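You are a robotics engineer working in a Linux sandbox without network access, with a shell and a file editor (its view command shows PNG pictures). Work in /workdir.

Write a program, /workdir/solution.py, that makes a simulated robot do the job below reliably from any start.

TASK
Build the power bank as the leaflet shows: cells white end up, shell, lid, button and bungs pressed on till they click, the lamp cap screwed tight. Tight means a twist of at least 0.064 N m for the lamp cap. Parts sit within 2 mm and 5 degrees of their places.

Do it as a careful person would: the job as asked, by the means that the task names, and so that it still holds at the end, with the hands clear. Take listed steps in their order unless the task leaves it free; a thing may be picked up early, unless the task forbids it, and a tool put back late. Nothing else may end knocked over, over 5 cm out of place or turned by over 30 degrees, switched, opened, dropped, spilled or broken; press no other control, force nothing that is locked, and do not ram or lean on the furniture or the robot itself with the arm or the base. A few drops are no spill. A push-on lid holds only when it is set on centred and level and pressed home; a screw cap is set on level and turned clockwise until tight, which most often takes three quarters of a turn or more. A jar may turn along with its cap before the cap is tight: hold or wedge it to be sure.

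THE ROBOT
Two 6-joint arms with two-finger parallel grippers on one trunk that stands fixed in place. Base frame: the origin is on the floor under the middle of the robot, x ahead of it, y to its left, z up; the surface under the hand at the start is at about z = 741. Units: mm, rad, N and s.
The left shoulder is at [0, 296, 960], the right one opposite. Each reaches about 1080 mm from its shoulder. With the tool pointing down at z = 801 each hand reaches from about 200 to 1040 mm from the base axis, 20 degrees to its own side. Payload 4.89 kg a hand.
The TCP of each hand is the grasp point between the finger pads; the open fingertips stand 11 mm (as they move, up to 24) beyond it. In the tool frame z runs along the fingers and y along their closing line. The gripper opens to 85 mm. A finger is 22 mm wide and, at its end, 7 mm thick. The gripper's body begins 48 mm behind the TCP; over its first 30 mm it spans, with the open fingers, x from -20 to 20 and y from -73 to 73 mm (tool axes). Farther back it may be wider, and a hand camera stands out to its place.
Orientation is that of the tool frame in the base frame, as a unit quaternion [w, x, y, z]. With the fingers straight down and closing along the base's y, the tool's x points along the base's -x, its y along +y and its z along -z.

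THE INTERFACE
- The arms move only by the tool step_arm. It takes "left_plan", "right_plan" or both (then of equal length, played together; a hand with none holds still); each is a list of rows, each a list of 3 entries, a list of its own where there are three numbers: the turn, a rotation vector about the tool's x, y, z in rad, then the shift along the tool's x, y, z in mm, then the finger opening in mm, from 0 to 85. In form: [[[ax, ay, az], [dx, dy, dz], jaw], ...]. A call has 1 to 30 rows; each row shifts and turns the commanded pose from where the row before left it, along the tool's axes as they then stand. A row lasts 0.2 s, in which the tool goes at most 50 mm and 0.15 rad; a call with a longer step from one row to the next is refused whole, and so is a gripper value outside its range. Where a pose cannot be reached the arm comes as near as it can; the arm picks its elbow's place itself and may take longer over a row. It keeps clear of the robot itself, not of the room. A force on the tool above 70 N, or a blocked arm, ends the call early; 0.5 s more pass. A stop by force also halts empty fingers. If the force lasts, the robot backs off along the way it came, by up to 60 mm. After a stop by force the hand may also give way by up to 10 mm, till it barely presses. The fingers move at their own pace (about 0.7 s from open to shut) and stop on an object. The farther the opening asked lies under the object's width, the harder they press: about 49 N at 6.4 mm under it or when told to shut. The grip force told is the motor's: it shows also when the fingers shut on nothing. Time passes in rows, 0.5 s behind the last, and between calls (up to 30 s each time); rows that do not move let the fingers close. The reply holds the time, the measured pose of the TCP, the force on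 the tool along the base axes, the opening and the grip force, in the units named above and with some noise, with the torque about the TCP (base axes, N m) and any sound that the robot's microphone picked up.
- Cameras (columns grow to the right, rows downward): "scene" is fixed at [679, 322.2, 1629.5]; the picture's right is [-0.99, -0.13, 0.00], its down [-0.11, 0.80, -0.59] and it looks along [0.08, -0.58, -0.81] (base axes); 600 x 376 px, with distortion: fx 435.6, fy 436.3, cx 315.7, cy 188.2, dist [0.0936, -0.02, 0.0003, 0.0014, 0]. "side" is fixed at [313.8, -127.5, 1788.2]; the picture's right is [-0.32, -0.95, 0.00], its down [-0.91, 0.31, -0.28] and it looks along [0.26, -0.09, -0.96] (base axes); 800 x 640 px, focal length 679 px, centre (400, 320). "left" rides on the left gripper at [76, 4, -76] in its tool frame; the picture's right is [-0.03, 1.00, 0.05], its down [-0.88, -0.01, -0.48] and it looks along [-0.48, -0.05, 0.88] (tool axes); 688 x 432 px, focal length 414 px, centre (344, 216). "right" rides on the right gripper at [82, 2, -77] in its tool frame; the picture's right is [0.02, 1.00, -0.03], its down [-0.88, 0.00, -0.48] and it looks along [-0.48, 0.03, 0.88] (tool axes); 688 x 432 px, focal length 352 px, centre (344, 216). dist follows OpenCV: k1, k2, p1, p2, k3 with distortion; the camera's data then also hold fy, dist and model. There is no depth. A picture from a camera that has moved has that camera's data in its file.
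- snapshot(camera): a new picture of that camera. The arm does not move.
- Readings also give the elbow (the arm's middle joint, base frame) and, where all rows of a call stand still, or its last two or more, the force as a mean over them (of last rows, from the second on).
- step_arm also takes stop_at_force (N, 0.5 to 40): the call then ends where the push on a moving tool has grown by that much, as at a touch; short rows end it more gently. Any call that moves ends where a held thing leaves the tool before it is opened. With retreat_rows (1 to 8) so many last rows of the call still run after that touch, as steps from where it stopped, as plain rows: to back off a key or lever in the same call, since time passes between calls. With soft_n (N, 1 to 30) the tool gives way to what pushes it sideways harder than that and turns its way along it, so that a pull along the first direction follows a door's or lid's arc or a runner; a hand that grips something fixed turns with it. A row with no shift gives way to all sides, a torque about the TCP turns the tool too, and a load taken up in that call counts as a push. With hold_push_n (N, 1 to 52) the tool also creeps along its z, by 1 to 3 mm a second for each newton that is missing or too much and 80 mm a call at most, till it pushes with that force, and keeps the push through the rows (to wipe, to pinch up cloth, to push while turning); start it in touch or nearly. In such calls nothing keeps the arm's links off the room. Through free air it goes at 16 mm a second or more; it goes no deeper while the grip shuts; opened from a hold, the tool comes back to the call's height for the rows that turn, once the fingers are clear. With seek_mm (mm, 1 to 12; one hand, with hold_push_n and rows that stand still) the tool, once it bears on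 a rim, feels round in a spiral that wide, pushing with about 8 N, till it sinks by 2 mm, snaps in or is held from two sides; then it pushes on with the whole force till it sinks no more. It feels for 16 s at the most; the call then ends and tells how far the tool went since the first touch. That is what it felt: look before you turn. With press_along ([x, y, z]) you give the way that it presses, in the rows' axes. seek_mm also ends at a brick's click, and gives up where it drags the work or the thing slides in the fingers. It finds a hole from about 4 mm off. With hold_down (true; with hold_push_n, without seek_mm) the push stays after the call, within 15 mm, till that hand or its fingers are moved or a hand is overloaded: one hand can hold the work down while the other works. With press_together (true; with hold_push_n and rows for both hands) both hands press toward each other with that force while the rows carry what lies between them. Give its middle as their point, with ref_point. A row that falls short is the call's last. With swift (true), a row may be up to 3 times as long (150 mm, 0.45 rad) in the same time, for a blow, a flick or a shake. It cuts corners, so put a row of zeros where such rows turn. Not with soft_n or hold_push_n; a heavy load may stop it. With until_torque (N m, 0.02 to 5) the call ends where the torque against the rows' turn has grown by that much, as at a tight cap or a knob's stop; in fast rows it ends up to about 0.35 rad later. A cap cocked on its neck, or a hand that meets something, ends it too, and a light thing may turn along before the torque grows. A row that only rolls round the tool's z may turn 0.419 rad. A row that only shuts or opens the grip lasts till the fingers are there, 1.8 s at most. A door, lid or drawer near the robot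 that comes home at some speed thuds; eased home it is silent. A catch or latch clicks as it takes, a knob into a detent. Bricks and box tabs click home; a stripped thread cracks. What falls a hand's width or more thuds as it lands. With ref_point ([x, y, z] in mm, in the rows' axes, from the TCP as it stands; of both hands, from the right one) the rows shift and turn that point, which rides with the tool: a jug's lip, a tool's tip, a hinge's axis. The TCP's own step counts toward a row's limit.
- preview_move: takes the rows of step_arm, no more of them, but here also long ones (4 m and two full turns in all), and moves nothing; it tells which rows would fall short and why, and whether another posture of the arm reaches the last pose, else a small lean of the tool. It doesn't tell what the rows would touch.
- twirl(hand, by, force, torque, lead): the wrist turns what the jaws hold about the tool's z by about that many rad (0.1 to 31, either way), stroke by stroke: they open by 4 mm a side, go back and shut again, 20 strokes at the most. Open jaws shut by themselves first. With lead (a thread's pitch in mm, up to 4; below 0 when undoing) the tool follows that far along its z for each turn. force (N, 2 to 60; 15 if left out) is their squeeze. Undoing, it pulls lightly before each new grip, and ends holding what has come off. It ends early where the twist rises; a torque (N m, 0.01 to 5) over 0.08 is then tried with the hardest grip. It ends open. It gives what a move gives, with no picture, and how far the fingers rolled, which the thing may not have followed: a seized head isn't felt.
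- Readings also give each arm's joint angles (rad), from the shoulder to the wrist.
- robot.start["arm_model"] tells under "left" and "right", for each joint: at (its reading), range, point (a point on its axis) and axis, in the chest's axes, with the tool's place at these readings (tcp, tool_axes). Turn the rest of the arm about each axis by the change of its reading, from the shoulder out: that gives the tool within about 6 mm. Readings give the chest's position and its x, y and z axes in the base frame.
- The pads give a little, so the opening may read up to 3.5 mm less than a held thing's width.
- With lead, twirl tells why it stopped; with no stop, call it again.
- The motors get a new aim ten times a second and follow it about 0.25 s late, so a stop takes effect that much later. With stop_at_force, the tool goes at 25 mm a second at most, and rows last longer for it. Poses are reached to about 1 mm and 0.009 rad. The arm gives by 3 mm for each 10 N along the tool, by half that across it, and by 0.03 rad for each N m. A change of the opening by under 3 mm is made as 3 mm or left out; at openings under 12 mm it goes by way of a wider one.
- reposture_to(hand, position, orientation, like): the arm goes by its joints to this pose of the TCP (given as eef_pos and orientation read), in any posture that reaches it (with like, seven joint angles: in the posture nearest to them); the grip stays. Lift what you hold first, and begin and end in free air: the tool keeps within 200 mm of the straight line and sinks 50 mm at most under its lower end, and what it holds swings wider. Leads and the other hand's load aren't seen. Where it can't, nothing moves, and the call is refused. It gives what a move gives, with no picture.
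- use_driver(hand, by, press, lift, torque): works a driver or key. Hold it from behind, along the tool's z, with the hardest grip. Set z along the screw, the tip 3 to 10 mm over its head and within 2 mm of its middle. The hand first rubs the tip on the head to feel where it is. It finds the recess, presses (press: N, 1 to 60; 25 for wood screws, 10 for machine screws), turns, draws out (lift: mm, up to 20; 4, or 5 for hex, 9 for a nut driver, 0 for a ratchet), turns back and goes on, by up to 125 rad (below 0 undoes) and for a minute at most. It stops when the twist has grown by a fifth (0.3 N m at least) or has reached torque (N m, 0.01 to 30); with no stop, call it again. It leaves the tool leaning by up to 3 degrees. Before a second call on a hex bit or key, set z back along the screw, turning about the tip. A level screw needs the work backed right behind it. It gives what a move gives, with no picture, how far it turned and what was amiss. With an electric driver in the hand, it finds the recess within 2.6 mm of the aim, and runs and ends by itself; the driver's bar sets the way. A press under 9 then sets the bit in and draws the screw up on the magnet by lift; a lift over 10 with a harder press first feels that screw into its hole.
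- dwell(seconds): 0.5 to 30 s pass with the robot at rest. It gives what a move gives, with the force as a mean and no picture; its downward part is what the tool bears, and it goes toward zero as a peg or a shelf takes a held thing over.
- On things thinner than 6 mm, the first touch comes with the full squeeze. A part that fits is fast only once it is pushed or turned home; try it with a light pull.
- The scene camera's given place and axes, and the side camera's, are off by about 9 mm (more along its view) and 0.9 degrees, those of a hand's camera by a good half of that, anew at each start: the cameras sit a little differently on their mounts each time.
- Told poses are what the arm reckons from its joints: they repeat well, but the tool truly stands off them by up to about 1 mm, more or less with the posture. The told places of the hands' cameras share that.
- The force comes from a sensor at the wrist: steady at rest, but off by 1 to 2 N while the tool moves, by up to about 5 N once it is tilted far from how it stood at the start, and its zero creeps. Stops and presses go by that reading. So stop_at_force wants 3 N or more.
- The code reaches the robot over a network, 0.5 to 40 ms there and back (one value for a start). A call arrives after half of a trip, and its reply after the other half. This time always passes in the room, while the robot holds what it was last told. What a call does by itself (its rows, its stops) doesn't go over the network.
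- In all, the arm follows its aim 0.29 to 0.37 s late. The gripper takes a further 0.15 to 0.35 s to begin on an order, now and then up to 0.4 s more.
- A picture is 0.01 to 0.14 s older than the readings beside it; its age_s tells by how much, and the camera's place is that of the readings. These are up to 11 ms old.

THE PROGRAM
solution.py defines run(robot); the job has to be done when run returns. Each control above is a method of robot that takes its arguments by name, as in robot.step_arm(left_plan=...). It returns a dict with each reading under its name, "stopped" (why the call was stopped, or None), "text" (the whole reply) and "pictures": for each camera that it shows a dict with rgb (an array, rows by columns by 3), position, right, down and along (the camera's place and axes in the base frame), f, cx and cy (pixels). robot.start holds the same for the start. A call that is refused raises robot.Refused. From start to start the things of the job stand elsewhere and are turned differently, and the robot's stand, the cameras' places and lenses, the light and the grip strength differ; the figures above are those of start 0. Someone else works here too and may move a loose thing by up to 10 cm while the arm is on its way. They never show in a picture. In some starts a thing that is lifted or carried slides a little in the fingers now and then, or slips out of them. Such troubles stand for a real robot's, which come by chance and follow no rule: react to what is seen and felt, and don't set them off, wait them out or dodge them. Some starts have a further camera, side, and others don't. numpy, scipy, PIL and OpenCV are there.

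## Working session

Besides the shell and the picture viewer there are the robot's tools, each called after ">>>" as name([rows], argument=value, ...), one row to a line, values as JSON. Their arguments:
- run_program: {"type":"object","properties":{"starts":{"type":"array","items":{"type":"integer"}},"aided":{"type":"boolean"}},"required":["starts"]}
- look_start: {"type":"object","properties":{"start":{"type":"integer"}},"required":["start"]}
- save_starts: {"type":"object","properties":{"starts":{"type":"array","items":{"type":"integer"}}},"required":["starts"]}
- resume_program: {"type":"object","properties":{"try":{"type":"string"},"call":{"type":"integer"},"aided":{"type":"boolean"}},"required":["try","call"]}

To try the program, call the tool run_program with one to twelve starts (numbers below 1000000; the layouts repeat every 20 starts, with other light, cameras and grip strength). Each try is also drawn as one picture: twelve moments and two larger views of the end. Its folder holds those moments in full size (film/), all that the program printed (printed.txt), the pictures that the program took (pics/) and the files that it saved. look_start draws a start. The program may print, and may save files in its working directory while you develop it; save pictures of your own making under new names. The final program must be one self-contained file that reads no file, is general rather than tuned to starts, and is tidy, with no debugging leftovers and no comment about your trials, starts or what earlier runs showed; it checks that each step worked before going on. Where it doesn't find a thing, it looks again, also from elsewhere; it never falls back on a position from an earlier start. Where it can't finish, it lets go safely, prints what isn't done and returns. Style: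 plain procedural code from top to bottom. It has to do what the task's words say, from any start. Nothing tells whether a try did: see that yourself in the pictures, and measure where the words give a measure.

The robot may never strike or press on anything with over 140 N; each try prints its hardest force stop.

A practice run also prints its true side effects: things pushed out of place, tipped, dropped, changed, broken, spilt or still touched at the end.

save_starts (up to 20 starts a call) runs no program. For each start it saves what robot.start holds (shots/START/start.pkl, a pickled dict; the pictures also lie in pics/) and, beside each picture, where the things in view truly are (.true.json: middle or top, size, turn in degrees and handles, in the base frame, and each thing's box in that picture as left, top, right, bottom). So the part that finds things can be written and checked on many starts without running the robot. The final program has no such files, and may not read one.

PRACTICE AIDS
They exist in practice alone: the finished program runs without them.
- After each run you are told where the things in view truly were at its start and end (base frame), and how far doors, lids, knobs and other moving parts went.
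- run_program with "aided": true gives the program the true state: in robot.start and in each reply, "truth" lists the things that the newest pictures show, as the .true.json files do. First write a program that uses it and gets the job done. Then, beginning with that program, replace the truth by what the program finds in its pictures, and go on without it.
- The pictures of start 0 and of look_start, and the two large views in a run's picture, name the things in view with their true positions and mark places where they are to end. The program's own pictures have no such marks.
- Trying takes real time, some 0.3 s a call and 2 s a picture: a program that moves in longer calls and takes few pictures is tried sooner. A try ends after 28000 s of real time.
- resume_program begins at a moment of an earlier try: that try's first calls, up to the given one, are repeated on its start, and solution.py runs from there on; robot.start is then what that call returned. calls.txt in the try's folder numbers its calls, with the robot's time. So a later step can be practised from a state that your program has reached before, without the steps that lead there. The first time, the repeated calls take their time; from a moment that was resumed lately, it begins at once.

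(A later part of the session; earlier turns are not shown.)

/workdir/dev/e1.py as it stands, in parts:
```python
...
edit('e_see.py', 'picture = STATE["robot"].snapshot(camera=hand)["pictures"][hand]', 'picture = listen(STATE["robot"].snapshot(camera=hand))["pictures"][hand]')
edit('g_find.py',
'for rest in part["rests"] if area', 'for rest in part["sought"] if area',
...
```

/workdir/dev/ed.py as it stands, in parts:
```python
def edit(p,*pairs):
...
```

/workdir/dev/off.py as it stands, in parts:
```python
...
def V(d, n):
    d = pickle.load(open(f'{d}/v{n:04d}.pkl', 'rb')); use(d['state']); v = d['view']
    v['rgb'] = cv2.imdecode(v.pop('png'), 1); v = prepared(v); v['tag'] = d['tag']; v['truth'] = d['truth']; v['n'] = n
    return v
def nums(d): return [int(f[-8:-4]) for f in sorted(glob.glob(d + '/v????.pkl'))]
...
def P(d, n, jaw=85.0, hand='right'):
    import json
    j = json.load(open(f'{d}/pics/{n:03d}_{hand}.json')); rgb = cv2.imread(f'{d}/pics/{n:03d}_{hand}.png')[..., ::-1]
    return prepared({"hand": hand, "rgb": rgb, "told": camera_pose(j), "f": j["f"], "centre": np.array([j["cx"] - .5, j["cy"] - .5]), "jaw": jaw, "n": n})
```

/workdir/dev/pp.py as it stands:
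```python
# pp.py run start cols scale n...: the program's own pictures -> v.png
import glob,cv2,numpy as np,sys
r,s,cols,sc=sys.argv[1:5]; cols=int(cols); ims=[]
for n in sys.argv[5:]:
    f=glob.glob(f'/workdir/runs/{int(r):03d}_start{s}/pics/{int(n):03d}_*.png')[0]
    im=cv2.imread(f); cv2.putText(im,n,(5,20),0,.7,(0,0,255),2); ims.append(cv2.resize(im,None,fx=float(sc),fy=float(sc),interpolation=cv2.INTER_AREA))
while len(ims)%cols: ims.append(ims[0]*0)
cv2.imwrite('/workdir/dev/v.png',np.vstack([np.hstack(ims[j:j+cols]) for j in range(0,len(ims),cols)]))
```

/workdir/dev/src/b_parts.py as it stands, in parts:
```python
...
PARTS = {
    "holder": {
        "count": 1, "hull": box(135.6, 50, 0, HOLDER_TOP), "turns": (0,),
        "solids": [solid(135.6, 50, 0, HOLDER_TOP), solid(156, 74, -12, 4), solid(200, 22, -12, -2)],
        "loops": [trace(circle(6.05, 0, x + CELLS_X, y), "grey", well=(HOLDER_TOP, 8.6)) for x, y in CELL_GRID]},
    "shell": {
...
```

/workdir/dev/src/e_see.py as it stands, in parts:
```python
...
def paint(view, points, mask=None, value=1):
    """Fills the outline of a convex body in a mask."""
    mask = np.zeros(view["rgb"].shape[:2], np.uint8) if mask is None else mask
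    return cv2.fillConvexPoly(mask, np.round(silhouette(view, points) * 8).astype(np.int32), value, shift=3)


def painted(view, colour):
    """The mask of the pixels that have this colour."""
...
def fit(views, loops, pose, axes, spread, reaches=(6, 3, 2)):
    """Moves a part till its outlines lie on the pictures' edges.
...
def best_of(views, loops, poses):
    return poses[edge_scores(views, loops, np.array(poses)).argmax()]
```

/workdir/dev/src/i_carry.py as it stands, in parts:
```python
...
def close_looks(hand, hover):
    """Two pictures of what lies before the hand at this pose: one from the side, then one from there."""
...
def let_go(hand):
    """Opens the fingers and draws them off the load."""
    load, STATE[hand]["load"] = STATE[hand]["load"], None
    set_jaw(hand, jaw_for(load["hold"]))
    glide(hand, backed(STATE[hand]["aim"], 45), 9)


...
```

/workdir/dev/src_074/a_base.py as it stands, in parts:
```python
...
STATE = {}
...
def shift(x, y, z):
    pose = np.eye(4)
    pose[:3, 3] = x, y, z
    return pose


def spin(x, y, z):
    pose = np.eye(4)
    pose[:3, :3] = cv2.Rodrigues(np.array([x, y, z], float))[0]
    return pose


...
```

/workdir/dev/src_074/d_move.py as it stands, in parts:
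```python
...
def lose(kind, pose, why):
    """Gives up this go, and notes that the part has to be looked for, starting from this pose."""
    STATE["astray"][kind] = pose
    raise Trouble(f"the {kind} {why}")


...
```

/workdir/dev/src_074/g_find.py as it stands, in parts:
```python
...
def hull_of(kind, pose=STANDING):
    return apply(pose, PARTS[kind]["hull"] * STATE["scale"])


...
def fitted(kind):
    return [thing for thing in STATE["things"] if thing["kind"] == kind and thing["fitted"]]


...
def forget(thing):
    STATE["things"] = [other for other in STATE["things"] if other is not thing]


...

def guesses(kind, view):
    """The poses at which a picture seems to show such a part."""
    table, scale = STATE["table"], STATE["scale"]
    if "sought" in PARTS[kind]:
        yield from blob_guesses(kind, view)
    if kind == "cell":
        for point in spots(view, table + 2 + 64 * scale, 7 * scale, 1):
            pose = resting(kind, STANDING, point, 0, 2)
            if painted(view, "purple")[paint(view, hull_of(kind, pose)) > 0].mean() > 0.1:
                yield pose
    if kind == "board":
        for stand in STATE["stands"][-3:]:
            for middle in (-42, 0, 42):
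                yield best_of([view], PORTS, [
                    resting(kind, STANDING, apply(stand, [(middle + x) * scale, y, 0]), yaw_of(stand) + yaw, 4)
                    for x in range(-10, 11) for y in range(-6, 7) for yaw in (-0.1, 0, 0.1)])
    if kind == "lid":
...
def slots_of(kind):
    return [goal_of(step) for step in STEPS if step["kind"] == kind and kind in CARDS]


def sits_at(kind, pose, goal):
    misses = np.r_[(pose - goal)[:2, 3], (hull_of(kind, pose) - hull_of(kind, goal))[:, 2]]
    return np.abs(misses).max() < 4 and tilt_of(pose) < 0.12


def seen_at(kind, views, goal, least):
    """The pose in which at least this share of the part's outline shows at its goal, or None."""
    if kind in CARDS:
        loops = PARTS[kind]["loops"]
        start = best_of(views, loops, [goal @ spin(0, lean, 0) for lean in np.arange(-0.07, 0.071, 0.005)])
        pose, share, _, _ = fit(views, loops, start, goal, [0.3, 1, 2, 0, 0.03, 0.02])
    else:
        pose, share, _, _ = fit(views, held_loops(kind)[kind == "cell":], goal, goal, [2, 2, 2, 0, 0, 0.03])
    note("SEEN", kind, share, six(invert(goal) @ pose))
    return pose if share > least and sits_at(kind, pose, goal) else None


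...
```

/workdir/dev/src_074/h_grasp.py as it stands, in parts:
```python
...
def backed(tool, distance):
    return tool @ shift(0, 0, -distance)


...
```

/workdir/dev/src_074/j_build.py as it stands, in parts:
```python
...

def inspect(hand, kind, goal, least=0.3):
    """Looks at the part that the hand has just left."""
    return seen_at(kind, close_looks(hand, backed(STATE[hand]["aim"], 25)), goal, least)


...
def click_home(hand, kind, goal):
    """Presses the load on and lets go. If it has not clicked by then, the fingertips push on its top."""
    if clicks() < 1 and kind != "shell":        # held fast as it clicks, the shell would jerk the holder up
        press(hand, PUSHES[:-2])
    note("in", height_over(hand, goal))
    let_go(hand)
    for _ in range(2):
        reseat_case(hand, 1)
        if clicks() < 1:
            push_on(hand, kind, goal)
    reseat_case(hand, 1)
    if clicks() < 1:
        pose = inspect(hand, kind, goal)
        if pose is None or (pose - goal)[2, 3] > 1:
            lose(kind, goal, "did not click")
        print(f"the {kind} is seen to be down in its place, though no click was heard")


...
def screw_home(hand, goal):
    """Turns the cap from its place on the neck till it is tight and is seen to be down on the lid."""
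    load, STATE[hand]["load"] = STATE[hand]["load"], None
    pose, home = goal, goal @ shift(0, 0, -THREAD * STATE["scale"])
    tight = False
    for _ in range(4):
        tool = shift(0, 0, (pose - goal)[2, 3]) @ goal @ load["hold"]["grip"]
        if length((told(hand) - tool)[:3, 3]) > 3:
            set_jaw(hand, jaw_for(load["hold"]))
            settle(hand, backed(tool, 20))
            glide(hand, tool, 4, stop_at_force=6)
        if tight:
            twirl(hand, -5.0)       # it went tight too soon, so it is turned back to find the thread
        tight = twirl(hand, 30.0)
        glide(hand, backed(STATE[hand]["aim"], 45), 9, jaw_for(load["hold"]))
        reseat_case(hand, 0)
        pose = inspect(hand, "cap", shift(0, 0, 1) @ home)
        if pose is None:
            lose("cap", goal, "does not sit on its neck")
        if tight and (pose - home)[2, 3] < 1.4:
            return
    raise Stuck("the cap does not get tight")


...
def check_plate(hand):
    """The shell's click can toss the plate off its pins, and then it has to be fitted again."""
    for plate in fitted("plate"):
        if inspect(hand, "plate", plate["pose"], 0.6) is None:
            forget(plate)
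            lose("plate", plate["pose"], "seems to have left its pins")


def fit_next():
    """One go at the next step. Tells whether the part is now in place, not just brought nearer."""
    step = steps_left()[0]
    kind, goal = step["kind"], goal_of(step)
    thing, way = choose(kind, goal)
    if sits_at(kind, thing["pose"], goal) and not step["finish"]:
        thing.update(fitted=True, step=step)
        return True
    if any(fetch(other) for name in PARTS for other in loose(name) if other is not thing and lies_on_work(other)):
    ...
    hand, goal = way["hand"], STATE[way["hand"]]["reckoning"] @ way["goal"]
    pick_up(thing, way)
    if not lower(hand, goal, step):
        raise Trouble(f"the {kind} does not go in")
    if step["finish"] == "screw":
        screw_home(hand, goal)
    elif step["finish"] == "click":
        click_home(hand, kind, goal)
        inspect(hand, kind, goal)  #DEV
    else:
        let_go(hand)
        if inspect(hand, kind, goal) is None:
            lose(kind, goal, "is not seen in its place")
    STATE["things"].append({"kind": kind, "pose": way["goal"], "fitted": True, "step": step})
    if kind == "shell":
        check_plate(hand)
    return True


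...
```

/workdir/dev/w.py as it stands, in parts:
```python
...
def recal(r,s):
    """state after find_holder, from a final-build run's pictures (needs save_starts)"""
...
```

```bash
cd /workdir/dev; cat src/d_move.py; ls ../runs/074_start250 ../runs/074_start250/film
```

```text
# ---------------------------------------------------------------- moving

def told(hand):
    return told_pose(STATE["reply"], hand)


def told_load(hand):
    return told(hand) @ STATE[hand]["load"]["grip"]


def opening(hand):
    return STATE["reply"][hand + "_opening"]


def grips(hand, hold):
    """Whether the fingers press on something of about this hold's width."""
    width = hold["width"] * STATE["scale"]
    return opening(hand) > max(width - 10, width / 2) and STATE["reply"][hand + "_grasp_force"] > 3.5


def listen(reply):
    STATE["sounds"] += re.findall("snap|click|pop", str(reply.get("heard")))
    return reply


def resync(hand):
    """Takes the pose that the arm was stopped at as the one it is told to keep."""
    arm, pose = STATE[hand], told(hand)
    if length(rotation_vector(invert(pose) @ arm["aim"])) < 0.012:
        pose[:3, :3] = arm["aim"][:3, :3]
    arm.update(aim=pose, sent=pose, trim=np.eye(4))


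def command(side, control, **arguments):
    try:
        STATE["reply"] = listen(getattr(STATE["robot"], control)(**arguments))
    except STATE["robot"].Refused as refusal:
        resync(side)
        raise Trouble(f"the {side} arm refused a move: {refusal}") from None


def lose(kind, pose, why):
    """Gives up this go, and notes that the part has to be looked for, starting from this pose."""
    STATE["astray"][kind] = pose
    raise Trouble(f"the {kind} {why}")


def follow(hand, poses, jaw=None, **options):
    """Plays the poses as rows. Tells whether a stop ended them."""
    arm = STATE[hand]
    if jaw is not None:
        arm["jaw"] = float(np.clip(jaw, 0, 85))
    for first in range(0, len(poses), 30):
        rows = []
        for pose in poses[first:first + 30]:
            move = invert(arm["sent"]) @ pose @ arm["trim"]
            rows.append([rotation_vector(move).tolist(), move[:3, 3].tolist(), arm["jaw"]])
            arm.update(aim=pose, sent=pose @ arm["trim"])
        command(hand, "step_arm", **{hand + "_plan": rows}, **options)
        stopped = bool(STATE["reply"]["stopped"])
        if stopped or "hold_push_n" in options:
            resync(hand)
        if arm["load"] and not grips(hand, arm["load"]["hold"]):
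            load, arm["load"] = arm["load"], None
            lose(load["kind"], told(hand) @ load["grip"], "slipped out of the fingers")
        if stopped:
            return True
    return False


def line(hand, start, end, stride=45.0):
    """Poses on the straight way between two, turning so that the wrist stays within its range."""
    rolls = roll_of(hand, start), roll_of(hand, end)
    count = max(1, int(np.ceil(length(end[:3, 3] - start[:3, 3]) / stride)))
    for _ in range(8):
        poses = []
        for t in np.arange(1, count) / count:
            between = (1 - t) * start + t * end
            poses.append(rolled_pose(hand, between[:3, 3], unit(between[:3, 2]), (1 - t) * rolls[0] + t * rolls[1]))
        poses.append(end)
        steepest = max(length(rotation_vector(invert(a) @ b)) for a, b in zip([start] + poses, poses))
        if steepest < 0.14:
            break
        count = min(200, int(count * steepest / 0.135) + 1)
    return poses


def glide(hand, goal, stride=45.0, jaw=None, **options):
    return follow(hand, line(hand, STATE[hand]["aim"], goal, stride), jaw, **options)


def settle(hand, goal):
    """Goes gently to a pose and makes up for what the arm misses it by, also in the moves that follow.
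    Tells whether it touched something."""
    arm = STATE[hand]
    point = arm["load"]["grip"][:3, 3] if arm["load"] else np.zeros(3)
    stopped = glide(hand, goal, 5, stop_at_force=8)
    for _ in range(7):
        miss = apply(goal, point) - apply(told(hand), point)
        if stopped or length(miss[:2]) < 0.33 and abs(miss[2]) < 0.8:
            break
        arm["trim"] = invert(goal) @ shift(*0.7 * miss) @ goal @ arm["trim"]
        stopped = follow(hand, [goal])
    return stopped


def set_jaw(hand, jaw):
    follow(hand, [STATE[hand]["aim"]], jaw)


def load_balls(hand):
    load = STATE[hand]["load"]
    return None if load is None else moved_balls(load["grip"], load["balls"])


def raised(pose, jaw, load=None):
    """The pose lifted till the empty hand passes over everything, or a load over what stands near."""
    balls = moved_balls(pose, hand_balls(jaw) if load is None else np.vstack([hand_balls(jaw), load]))
    floor = np.full(len(balls), STATE["table"] + (TRANSIT if load is None else CARRY))
    for thing in [] if load is None else STATE["things"]:
        hull, middle = hull_of(thing["kind"], thing["pose"]), middle_of(thing["kind"], thing["pose"])
        apart = length(balls[:, :2] - middle[:2]) - balls[:, 3] - length((hull - middle)[:, :2]).max()
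        floor = np.maximum(floor, hull[:, 2].max() + 30 - 1.5 * np.maximum(apart - 25, 0))
    return shift(0, 0, max(0, (floor + balls[:, 3] - balls[:, 2]).max())) @ pose


def route(hand, goal, jaw):
    """A way up, across and down that keeps clear of the room: straight, by a detour or back the way the hand came."""
    start, trail, load = STATE[hand]["aim"], STATE[hand]["trail"], load_balls(hand)
    first, last = raised(start, jaw, load), raised(goal, jaw, load)
    stride, sag = (45, 0) if load is None else (25, 200)
    ends = [(pose[:3, 2], roll_of(hand, pose)) for pose in (first, last)]
    level = np.array([0, 0, -1.0]), (ends[0][1] + ends[1][1]) / 2
    hubs = [[]]
    if "bench" in STATE:
        for way in (90, 180):
            forward = shift(*-way * STATE["bench"][:3, 1])
            hubs += [[forward @ first], [forward @ last], [forward @ first, forward @ last]]
        for point in apply(STATE["bench"], DETOURS):
            for turns in ([level], [ends[0], level, ends[1]]):
                hubs.append([rolled_pose(hand, point, *turn) for turn in turns])
    least = min(2.0, room_gap(hand, first, jaw, load), room_gap(hand, last, jaw, load)) - 2
    for hub in hubs + [trail[:count] for count in range(1, len(trail) + 1)]:
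        stops = [first] + hub + [last]
        across = [pose for a, b in zip(stops, stops[1:]) for pose in line(hand, a, b, stride)]
        across = [raised(shift(0, 0, -sag) @ pose, jaw, load) for pose in across]
        if all(room_gap(hand, pose, jaw, load) >= least for pose in across):
            STATE[hand]["trail"] = (stops[-2::-1] + trail)[:20]
            stops = [start, first, first] + across + [last, goal, goal]
            return [pose for a, b in zip(stops, stops[1:]) for pose in line(hand, a, b, stride + 1)]
    STATE[hand]["shy"] += 12
    raise Trouble(f"no free way for the {hand} hand")


def travel(hand, goal, jaw=None):
    """Takes the hand over the things to a pose in free air."""
    STATE[hand]["trim"] = np.eye(4)
    for _ in range(2):
        if follow(hand, route(hand, goal, STATE[hand]["jaw"] if jaw is None else jaw), jaw):
            STATE["knocks"] += 1
            raise (Trouble if STATE["knocks"] < 2 else Stuck)(f"the {hand} arm met something on its way")
        miss = invert(goal) @ told(hand)
        if length(miss[:3, 3]) < 3 and length(rotation_vector(miss)) < 0.025:
            return
        resync(hand)
    STATE[hand]["shy"] += 6
    raise Trouble(f"the {hand} hand did not get to its place")


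def park(hand):
    side = 1 if hand == "left" else -1
    point = np.array([370, 450 if hand == "left" else -170, 1230.0])
    if length(STATE[hand]["aim"][:3, 3] - point) > 20:
        travel(hand, rolled_pose(hand, point, np.array([0, 0, -1.0]), side * -0.2), 85)
    note_parked(hand)


def take_turn(hand):
    """Gets the other arm out of this one's way."""
    park(OTHER[hand])


../runs/074_start250:
calls.txt
film
film.png
pics
printed.txt
solution.py

../runs/074_start250/film:
00_0s.png
01_41s.png
02_92s.png
03_134s.png
04_194s.png
05_281s.png
06_393s.png
07_542s.png
08_747s.png
09_880s.png
10_1032s.png
11_1244s.png
```

```bash
cd /workdir/dev; cat off.py | head -60; cat > g29.py <<'E'
exec(open('w.py').read())
for d in sorted(glob.glob('/workdir/runs/06[03]_*')):
    ls=[int(l.split()[0]) for l in open(d+'/notes.txt') if 'SEEN board' in l]
    if not ls: continue
    n=ls[-1]; ns=[k for k in nums(d) if k<=n][-2:]
    vs=[V(d,k) for k in ns]
    g=slots_of('divider')[0]
    loops=PARTS['divider']['loops']
    out=[]
    for views in (vs,vs[:1],vs[1:]):
        start = best_of(views, loops, [g @ spin(0, lean, 0) for lean in np.arange(-0.07, 0.071, 0.005)])
        pose, share, _, _ = fit(views, loops, start, g, [0.3, 1, 2, 0, 0.03, 0.02])
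        out+= [round(share,2), bool(sits_at('divider',pose,g))]
    red=[round(float(painted(v,'red')[paint(v,hull_of('divider',g))>0].mean()),2) for v in vs]
    print(d[-12:],ns,vs[0]['hand'],out,red)
E
python3 g29.py
```

```text
import glob, pickle, sys, os, time
exec(''.join(open(f).read() for f in sorted(glob.glob('/workdir/dev/src/*.py'))))
np.set_printoptions(precision=2, suppress=True, linewidth=160)
def load(path):
    d = pickle.load(open(path, 'rb'))
    STATE.clear(); STATE.update(d['state'])
    return d['view']
def bgr(view): return np.ascontiguousarray(view['rgb'][..., ::-1])
def sheet(ims, cols, out='/workdir/dev/v.png', sc=1):
    ims = [cv2.resize(i, None, fx=sc, fy=sc, interpolation=cv2.INTER_CUBIC if sc > 1 else cv2.INTER_AREA) for i in ims]
    H = max(i.shape[0] for i in ims); W = max(i.shape[1] for i in ims)
    ims = [cv2.copyMakeBorder(i, 0, H - i.shape[0], 0, W - i.shape[1], 0) for i in ims]
    while len(ims) % cols: ims.append(ims[0] * 0)
    cv2.imwrite(out, np.vstack([np.hstack(ims[j:j + cols]) for j in range(0, len(ims), cols)]))
TRUTH = pickle.load(open('/workdir/dev/truth.pkl', 'rb'))
def folder(s): return glob.glob(f'/workdir/runs/0[01][901]_start{s}')[-1]
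def views(s, tag=None):
    out = []
    for f in sorted(glob.glob(folder(s) + '/v*.pkl')):
        d = pickle.load(open(f, 'rb'))
        t = d['state'].get('tag') or 'calib'
        if tag is None or t == tag:
            out.append((t, d['view'], d['state']))
    return out
def use(state): STATE.clear(); STATE.update(state)
def views(s, tag=None):
    out = []; white = {}
    for f in sorted(glob.glob(folder(s) + '/v*.pkl')):
        d = pickle.load(open(f, 'rb'))
        t = d['state'].get('tag') or 'calib'
        h = d['view']['hand']
        if h not in white or tag is None or t == tag or (not isinstance(tag, str) and t in tag):
            use(d['state'])
            if h in white: STATE[h]['white'] = white[h]
            v = prepared(d['view']); white[h] = STATE[h]['white']
            if tag is None or t == tag or (not isinstance(tag, str) and t in tag):
                out.append((t, v, d['state']))
    return out
def bgr(view): return np.ascontiguousarray(np.clip(view['rgb'][..., ::-1], 0, 255).astype(np.uint8))
NAMES = {'purple cell': 'cell', 'fibre divider': 'divider', 'charging board': 'board', 'cell spacer': 'spacer', 'contact plate': 'plate', 'case shell': 'shell', 'case lid': 'lid', 'lamp cap': 'cap', 'button cap': 'button'}
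def tpose(t):
    c = t['centre']; return upright([c[0], c[1], t['foot_top_z'][0]], np.radians(t['yaw']))
def draw(im, view, loops, pose, col=(0, 0, 255), k=1, o=(0, 0)):
    for pts, n, l in outline_samples(view, eye(view), pose, STATE['scale'], loops):
        for p in (project(view, apply(pose, pts * STATE['scale'])) - o + .5) * k - .5:
            cv2.circle(im, (int(p[0] * 8), int(p[1] * 8)), 8, col, -1, cv2.LINE_AA, 3)
def crop(view, loops, pose, r, n=340):
    c = apply(pose, np.vstack([l['points'] for l in loops]).mean(0) * STATE['scale']); x, y = project(view, c); k = n / 2 / r
    M = np.array([[k, 0, -(x - r - .5) * k - .5], [0, k, -(y - r - .5) * k - .5]])
    im = cv2.warpAffine(bgr(view), M, (n, n), flags=cv2.INTER_CUBIC); draw(im, view, loops, pose, k=k, o=(x - r, y - r)); return im
def rundir(r, s='*'): return glob.glob(f'/workdir/runs/{r:03d}_start{s}')[0]
def V(d, n):
    d = pickle.load(open(f'{d}/v{n:04d}.pkl', 'rb')); use(d['state']); v = d['view']
    v['rgb'] = cv2.imdecode(v.pop('png'), 1); v = prepared(v); v['tag'] = d['tag']; v['truth'] = d['truth']; v['n'] = n
    return v
def nums(d): return [int(f[-8:-4]) for f in sorted(glob.glob(d + '/v????.pkl'))]
def six(pose): return np.r_[pose[:3, 3], np.degrees(rotation_vector(pose))].round(1)
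def note(*a): print(" ", *[round(float(x), 2) if isinstance(x, (float, np.floating)) else x for x in a])
def label(im, t): cv2.putText(im, str(t), (4, 14), 0, .5, (0, 255, 255)); return im
def noted(n,v): return v
060_start215 [336, 338] left [np.float64(0.62), True, np.float64(0.71), True, np.float64(0.65), True] [0.68, 0.68]
060_start216 [358, 371] left [np.float64(0.59), True, np.float64(0.54), True, np.float64(0.59), True] [0.68, 0.69]
060_start217 [328, 330] right [np.float64(0.58), True, np.float64(0.7), True, np.float64(0.49), False] [0.83, 0.58]
060_start218 [311, 313] right [np.float64(0.51), True, np.float64(0.71), True, np.float64(0.43), False] [0.85, 0.43]
060_start219 [380, 382] right [np.float64(0.59), True, np.float64(0.73), True, np.float64(0.45), True] [0.84, 0.54]
060_start220 [341, 343] right [np.float64(0.43), True, np.float64(0.62), True, np.float64(0.24), True] [0.63, 0.14]
060_start221 [317, 319] right [np.float64(0.44), True, np.float64(0.64), True, np.float64(0.3), True] [0.63, 0.13]
060_start222 [331, 333] right [np.float64(0.47), True, np.float64(0.61), True, np.float64(0.44), True] [0.73, 0.28]
060_start223 [323, 325] right [np.float64(0.45), True, np.float64(0.65), True, np.float64(0.26), True] [0.6, 0.11]
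060_start224 [464, 466] right [np.float64(0.26), True, np.float64(0.46), True, 0.0, True] [0.33, 0.01]
060_start225 [336, 338] right [np.float64(0.55), True, np.float64(0.77), True, np.float64(0.34), True] [0.81, 0.38]
060_start226 [353, 355] right [np.float64(0.56), True, np.float64(0.71), True, np.float64(0.47), True] [0.82, 0.46]
063_start227 [346, 348] right [np.float64(0.7), True, np.float64(0.93), True, np.float64(0.48), True] [0.76, 0.57]
063_start228 [331, 333] right [np.float64(0.55), True, np.float64(0.72), True, np.float64(0.45), True] [0.83, 0.43]
063_start229 [317, 319] right [np.float64(0.42), True, np.float64(0.61), True, np.float64(0.29), True] [0.74, 0.21]
063_start230 [1047, 1049] right [np.float64(0.67), False, np.float64(0.61), False, np.float64(0.78), False] [0.67, 0.52]
063_start231 [434, 436] right [np.float64(0.74), True, np.float64(0.85), True, np.float64(0.84), True] [0.85, 0.8]
063_start232 [332, 334] right [np.float64(0.52), True, np.float64(0.7), True, np.float64(0.35), True] [0.67, 0.35]
063_start233 [343, 345] left [np.float64(0.53), True, np.float64(0.57), True, np.float64(0.53), True] [0.86, 0.67]
063_start234 [357, 359] right [np.float64(0.51), True, np.float64(0.62), True, np.float64(0.4), True] [0.82, 0.45]
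063_start235 [342, 344] left [np.float64(0.72), True, np.float64(0.89), True, np.float64(0.56), True] [0.81, 0.68]
063_start236 [502, 515] left [np.float64(0.56), True, np.float64(0.52), True, np.float64(0.55), True] [0.6, 0.64]
063_start237 [339, 341] right [np.float64(0.6), True, np.float64(0.76), True, np.float64(0.42), True] [0.81, 0.49]
063_start238 [314, 316] right [np.float64(0.49), True, np.float64(0.72), True, np.float64(0.37), True] [0.81, 0.27]
```

```bash
cd /workdir/dev; python3 - <<'E'
from ed import edit
edit('g_find.py','''def guesses(kind, view):
''','''def coloured_share(kind, view, pose):
    """How much of the part's silhouette in this pose shows its colour."""
    inside = paint(view, hull_of(kind, pose)) > 0
    return painted(view, PARTS[kind]["colour"])[inside].sum() / (1 + inside.sum())


def guesses(kind, view):
''','''if painted(view, "purple")[paint(view, hull_of(kind, pose)) > 0].mean() > 0.1:''','''if coloured_share(kind, view, pose) > 0.1:''',
'def seen_at(kind, views, goal, least):','def seen_at(kind, views, goal, least=0.3):')
edit('j_build.py','''def inspect(hand, kind, goal, least=0.3):
    """Looks at the part that the hand has just left."""
    return seen_at(kind, close_looks(hand, backed(STATE[hand]["aim"], 25)), goal, least)
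''','''def last_looks(hand):
    """Pictures of the part that the hand has just left."""
    return close_looks(hand, backed(STATE[hand]["aim"], 25))
''',
'pose = inspect(hand, kind, goal)\n','pose = seen_at(kind, last_looks(hand), goal)\n',
'pose = inspect(hand, "cap", shift(0, 0, 1) @ home)','pose = seen_at("cap", last_looks(hand), shift(0, 0, 1) @ home)',
'if inspect(hand, "plate", plate["pose"], 0.6) is None:','if seen_at("plate", last_looks(hand), plate["pose"], 0.6) is None:',
'''def fit_next():''','''def check_divider(views):
    """A board that leant on the divider may have taken it along, and then that has to be looked for."""
    for divider in fitted("divider"):
        if max(coloured_share("divider", view, divider["pose"]) for view in views) < 0.1:
            print("the divider is no longer seen in its slot")
            forget(divider)
            STATE["astray"]["divider"] = divider["pose"]


def leave(hand, kind, goal):
    """Lets go of a part that needs no press, and sees that it stays."""
    let_go(hand)
    views = last_looks(hand)
    if kind == "board":
        check_divider(views)
    if seen_at(kind, views, goal) is None:
        lose(kind, goal, "is not seen in its place")


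def fit_next():''',
'''        inspect(hand, kind, goal)  #DEV
    else:
        let_go(hand)
        if inspect(hand, kind, goal) is None:
            lose(kind, goal, "is not seen in its place")
''','''        seen_at(kind, last_looks(hand), goal)  #DEV
    else:
        leave(hand, kind, goal)
''')
E
grep -n "inspect" src/*.py; python3 final.py; cat > g30.py <<'E'
exec(open('w.py').read())
d=recal(74,248)
g=slots_of('divider')[0]
for n in (404,406,408,410,2004,2008,2018,2020,2023):
    v=P(d,n); print(n, coloured_share('divider',v,g))
E
python3 g30.py; python3 pp.py 74 248 3 0.6 2004 2008 2018 2020 2023 2025
```

```text
unused top: {'run'}
2111 lines
404 0.10405027932960893
406 0.0
408 0.0
410 0.0
2004 0.0
2008 0.0
2018 0.0
2020 0.0
2023 0.0
```

View /workdir/dev/v.png

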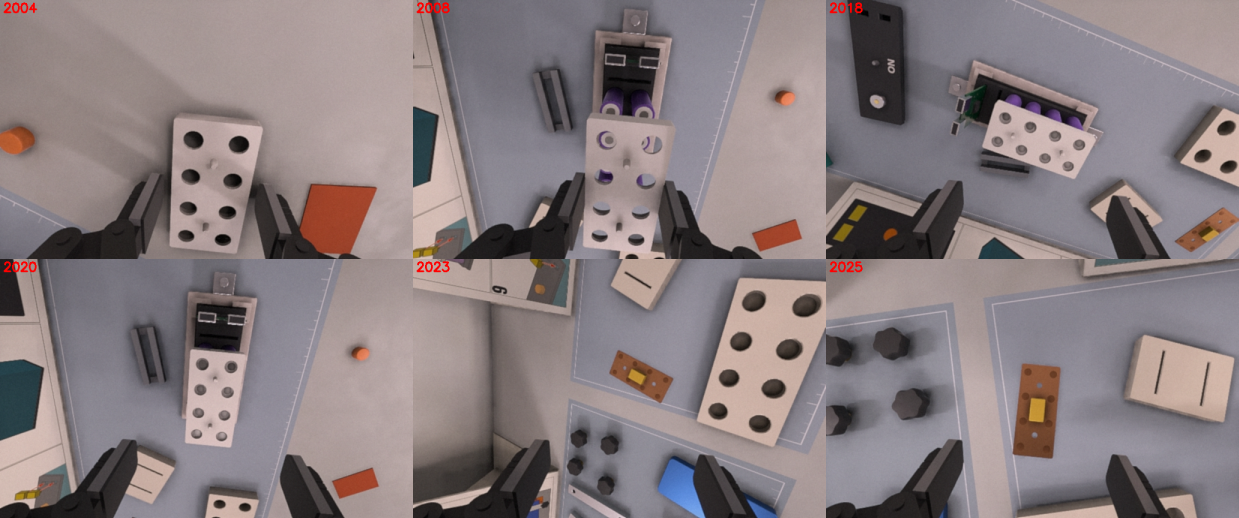

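```bash
cd /workdir/dev; cp ../solution.py sol_075.py; cp -r src src_075; grep -n "note(\|mark(\|DEV\|pickle\|open(" ../solution.py
```

```text
(no output)
```

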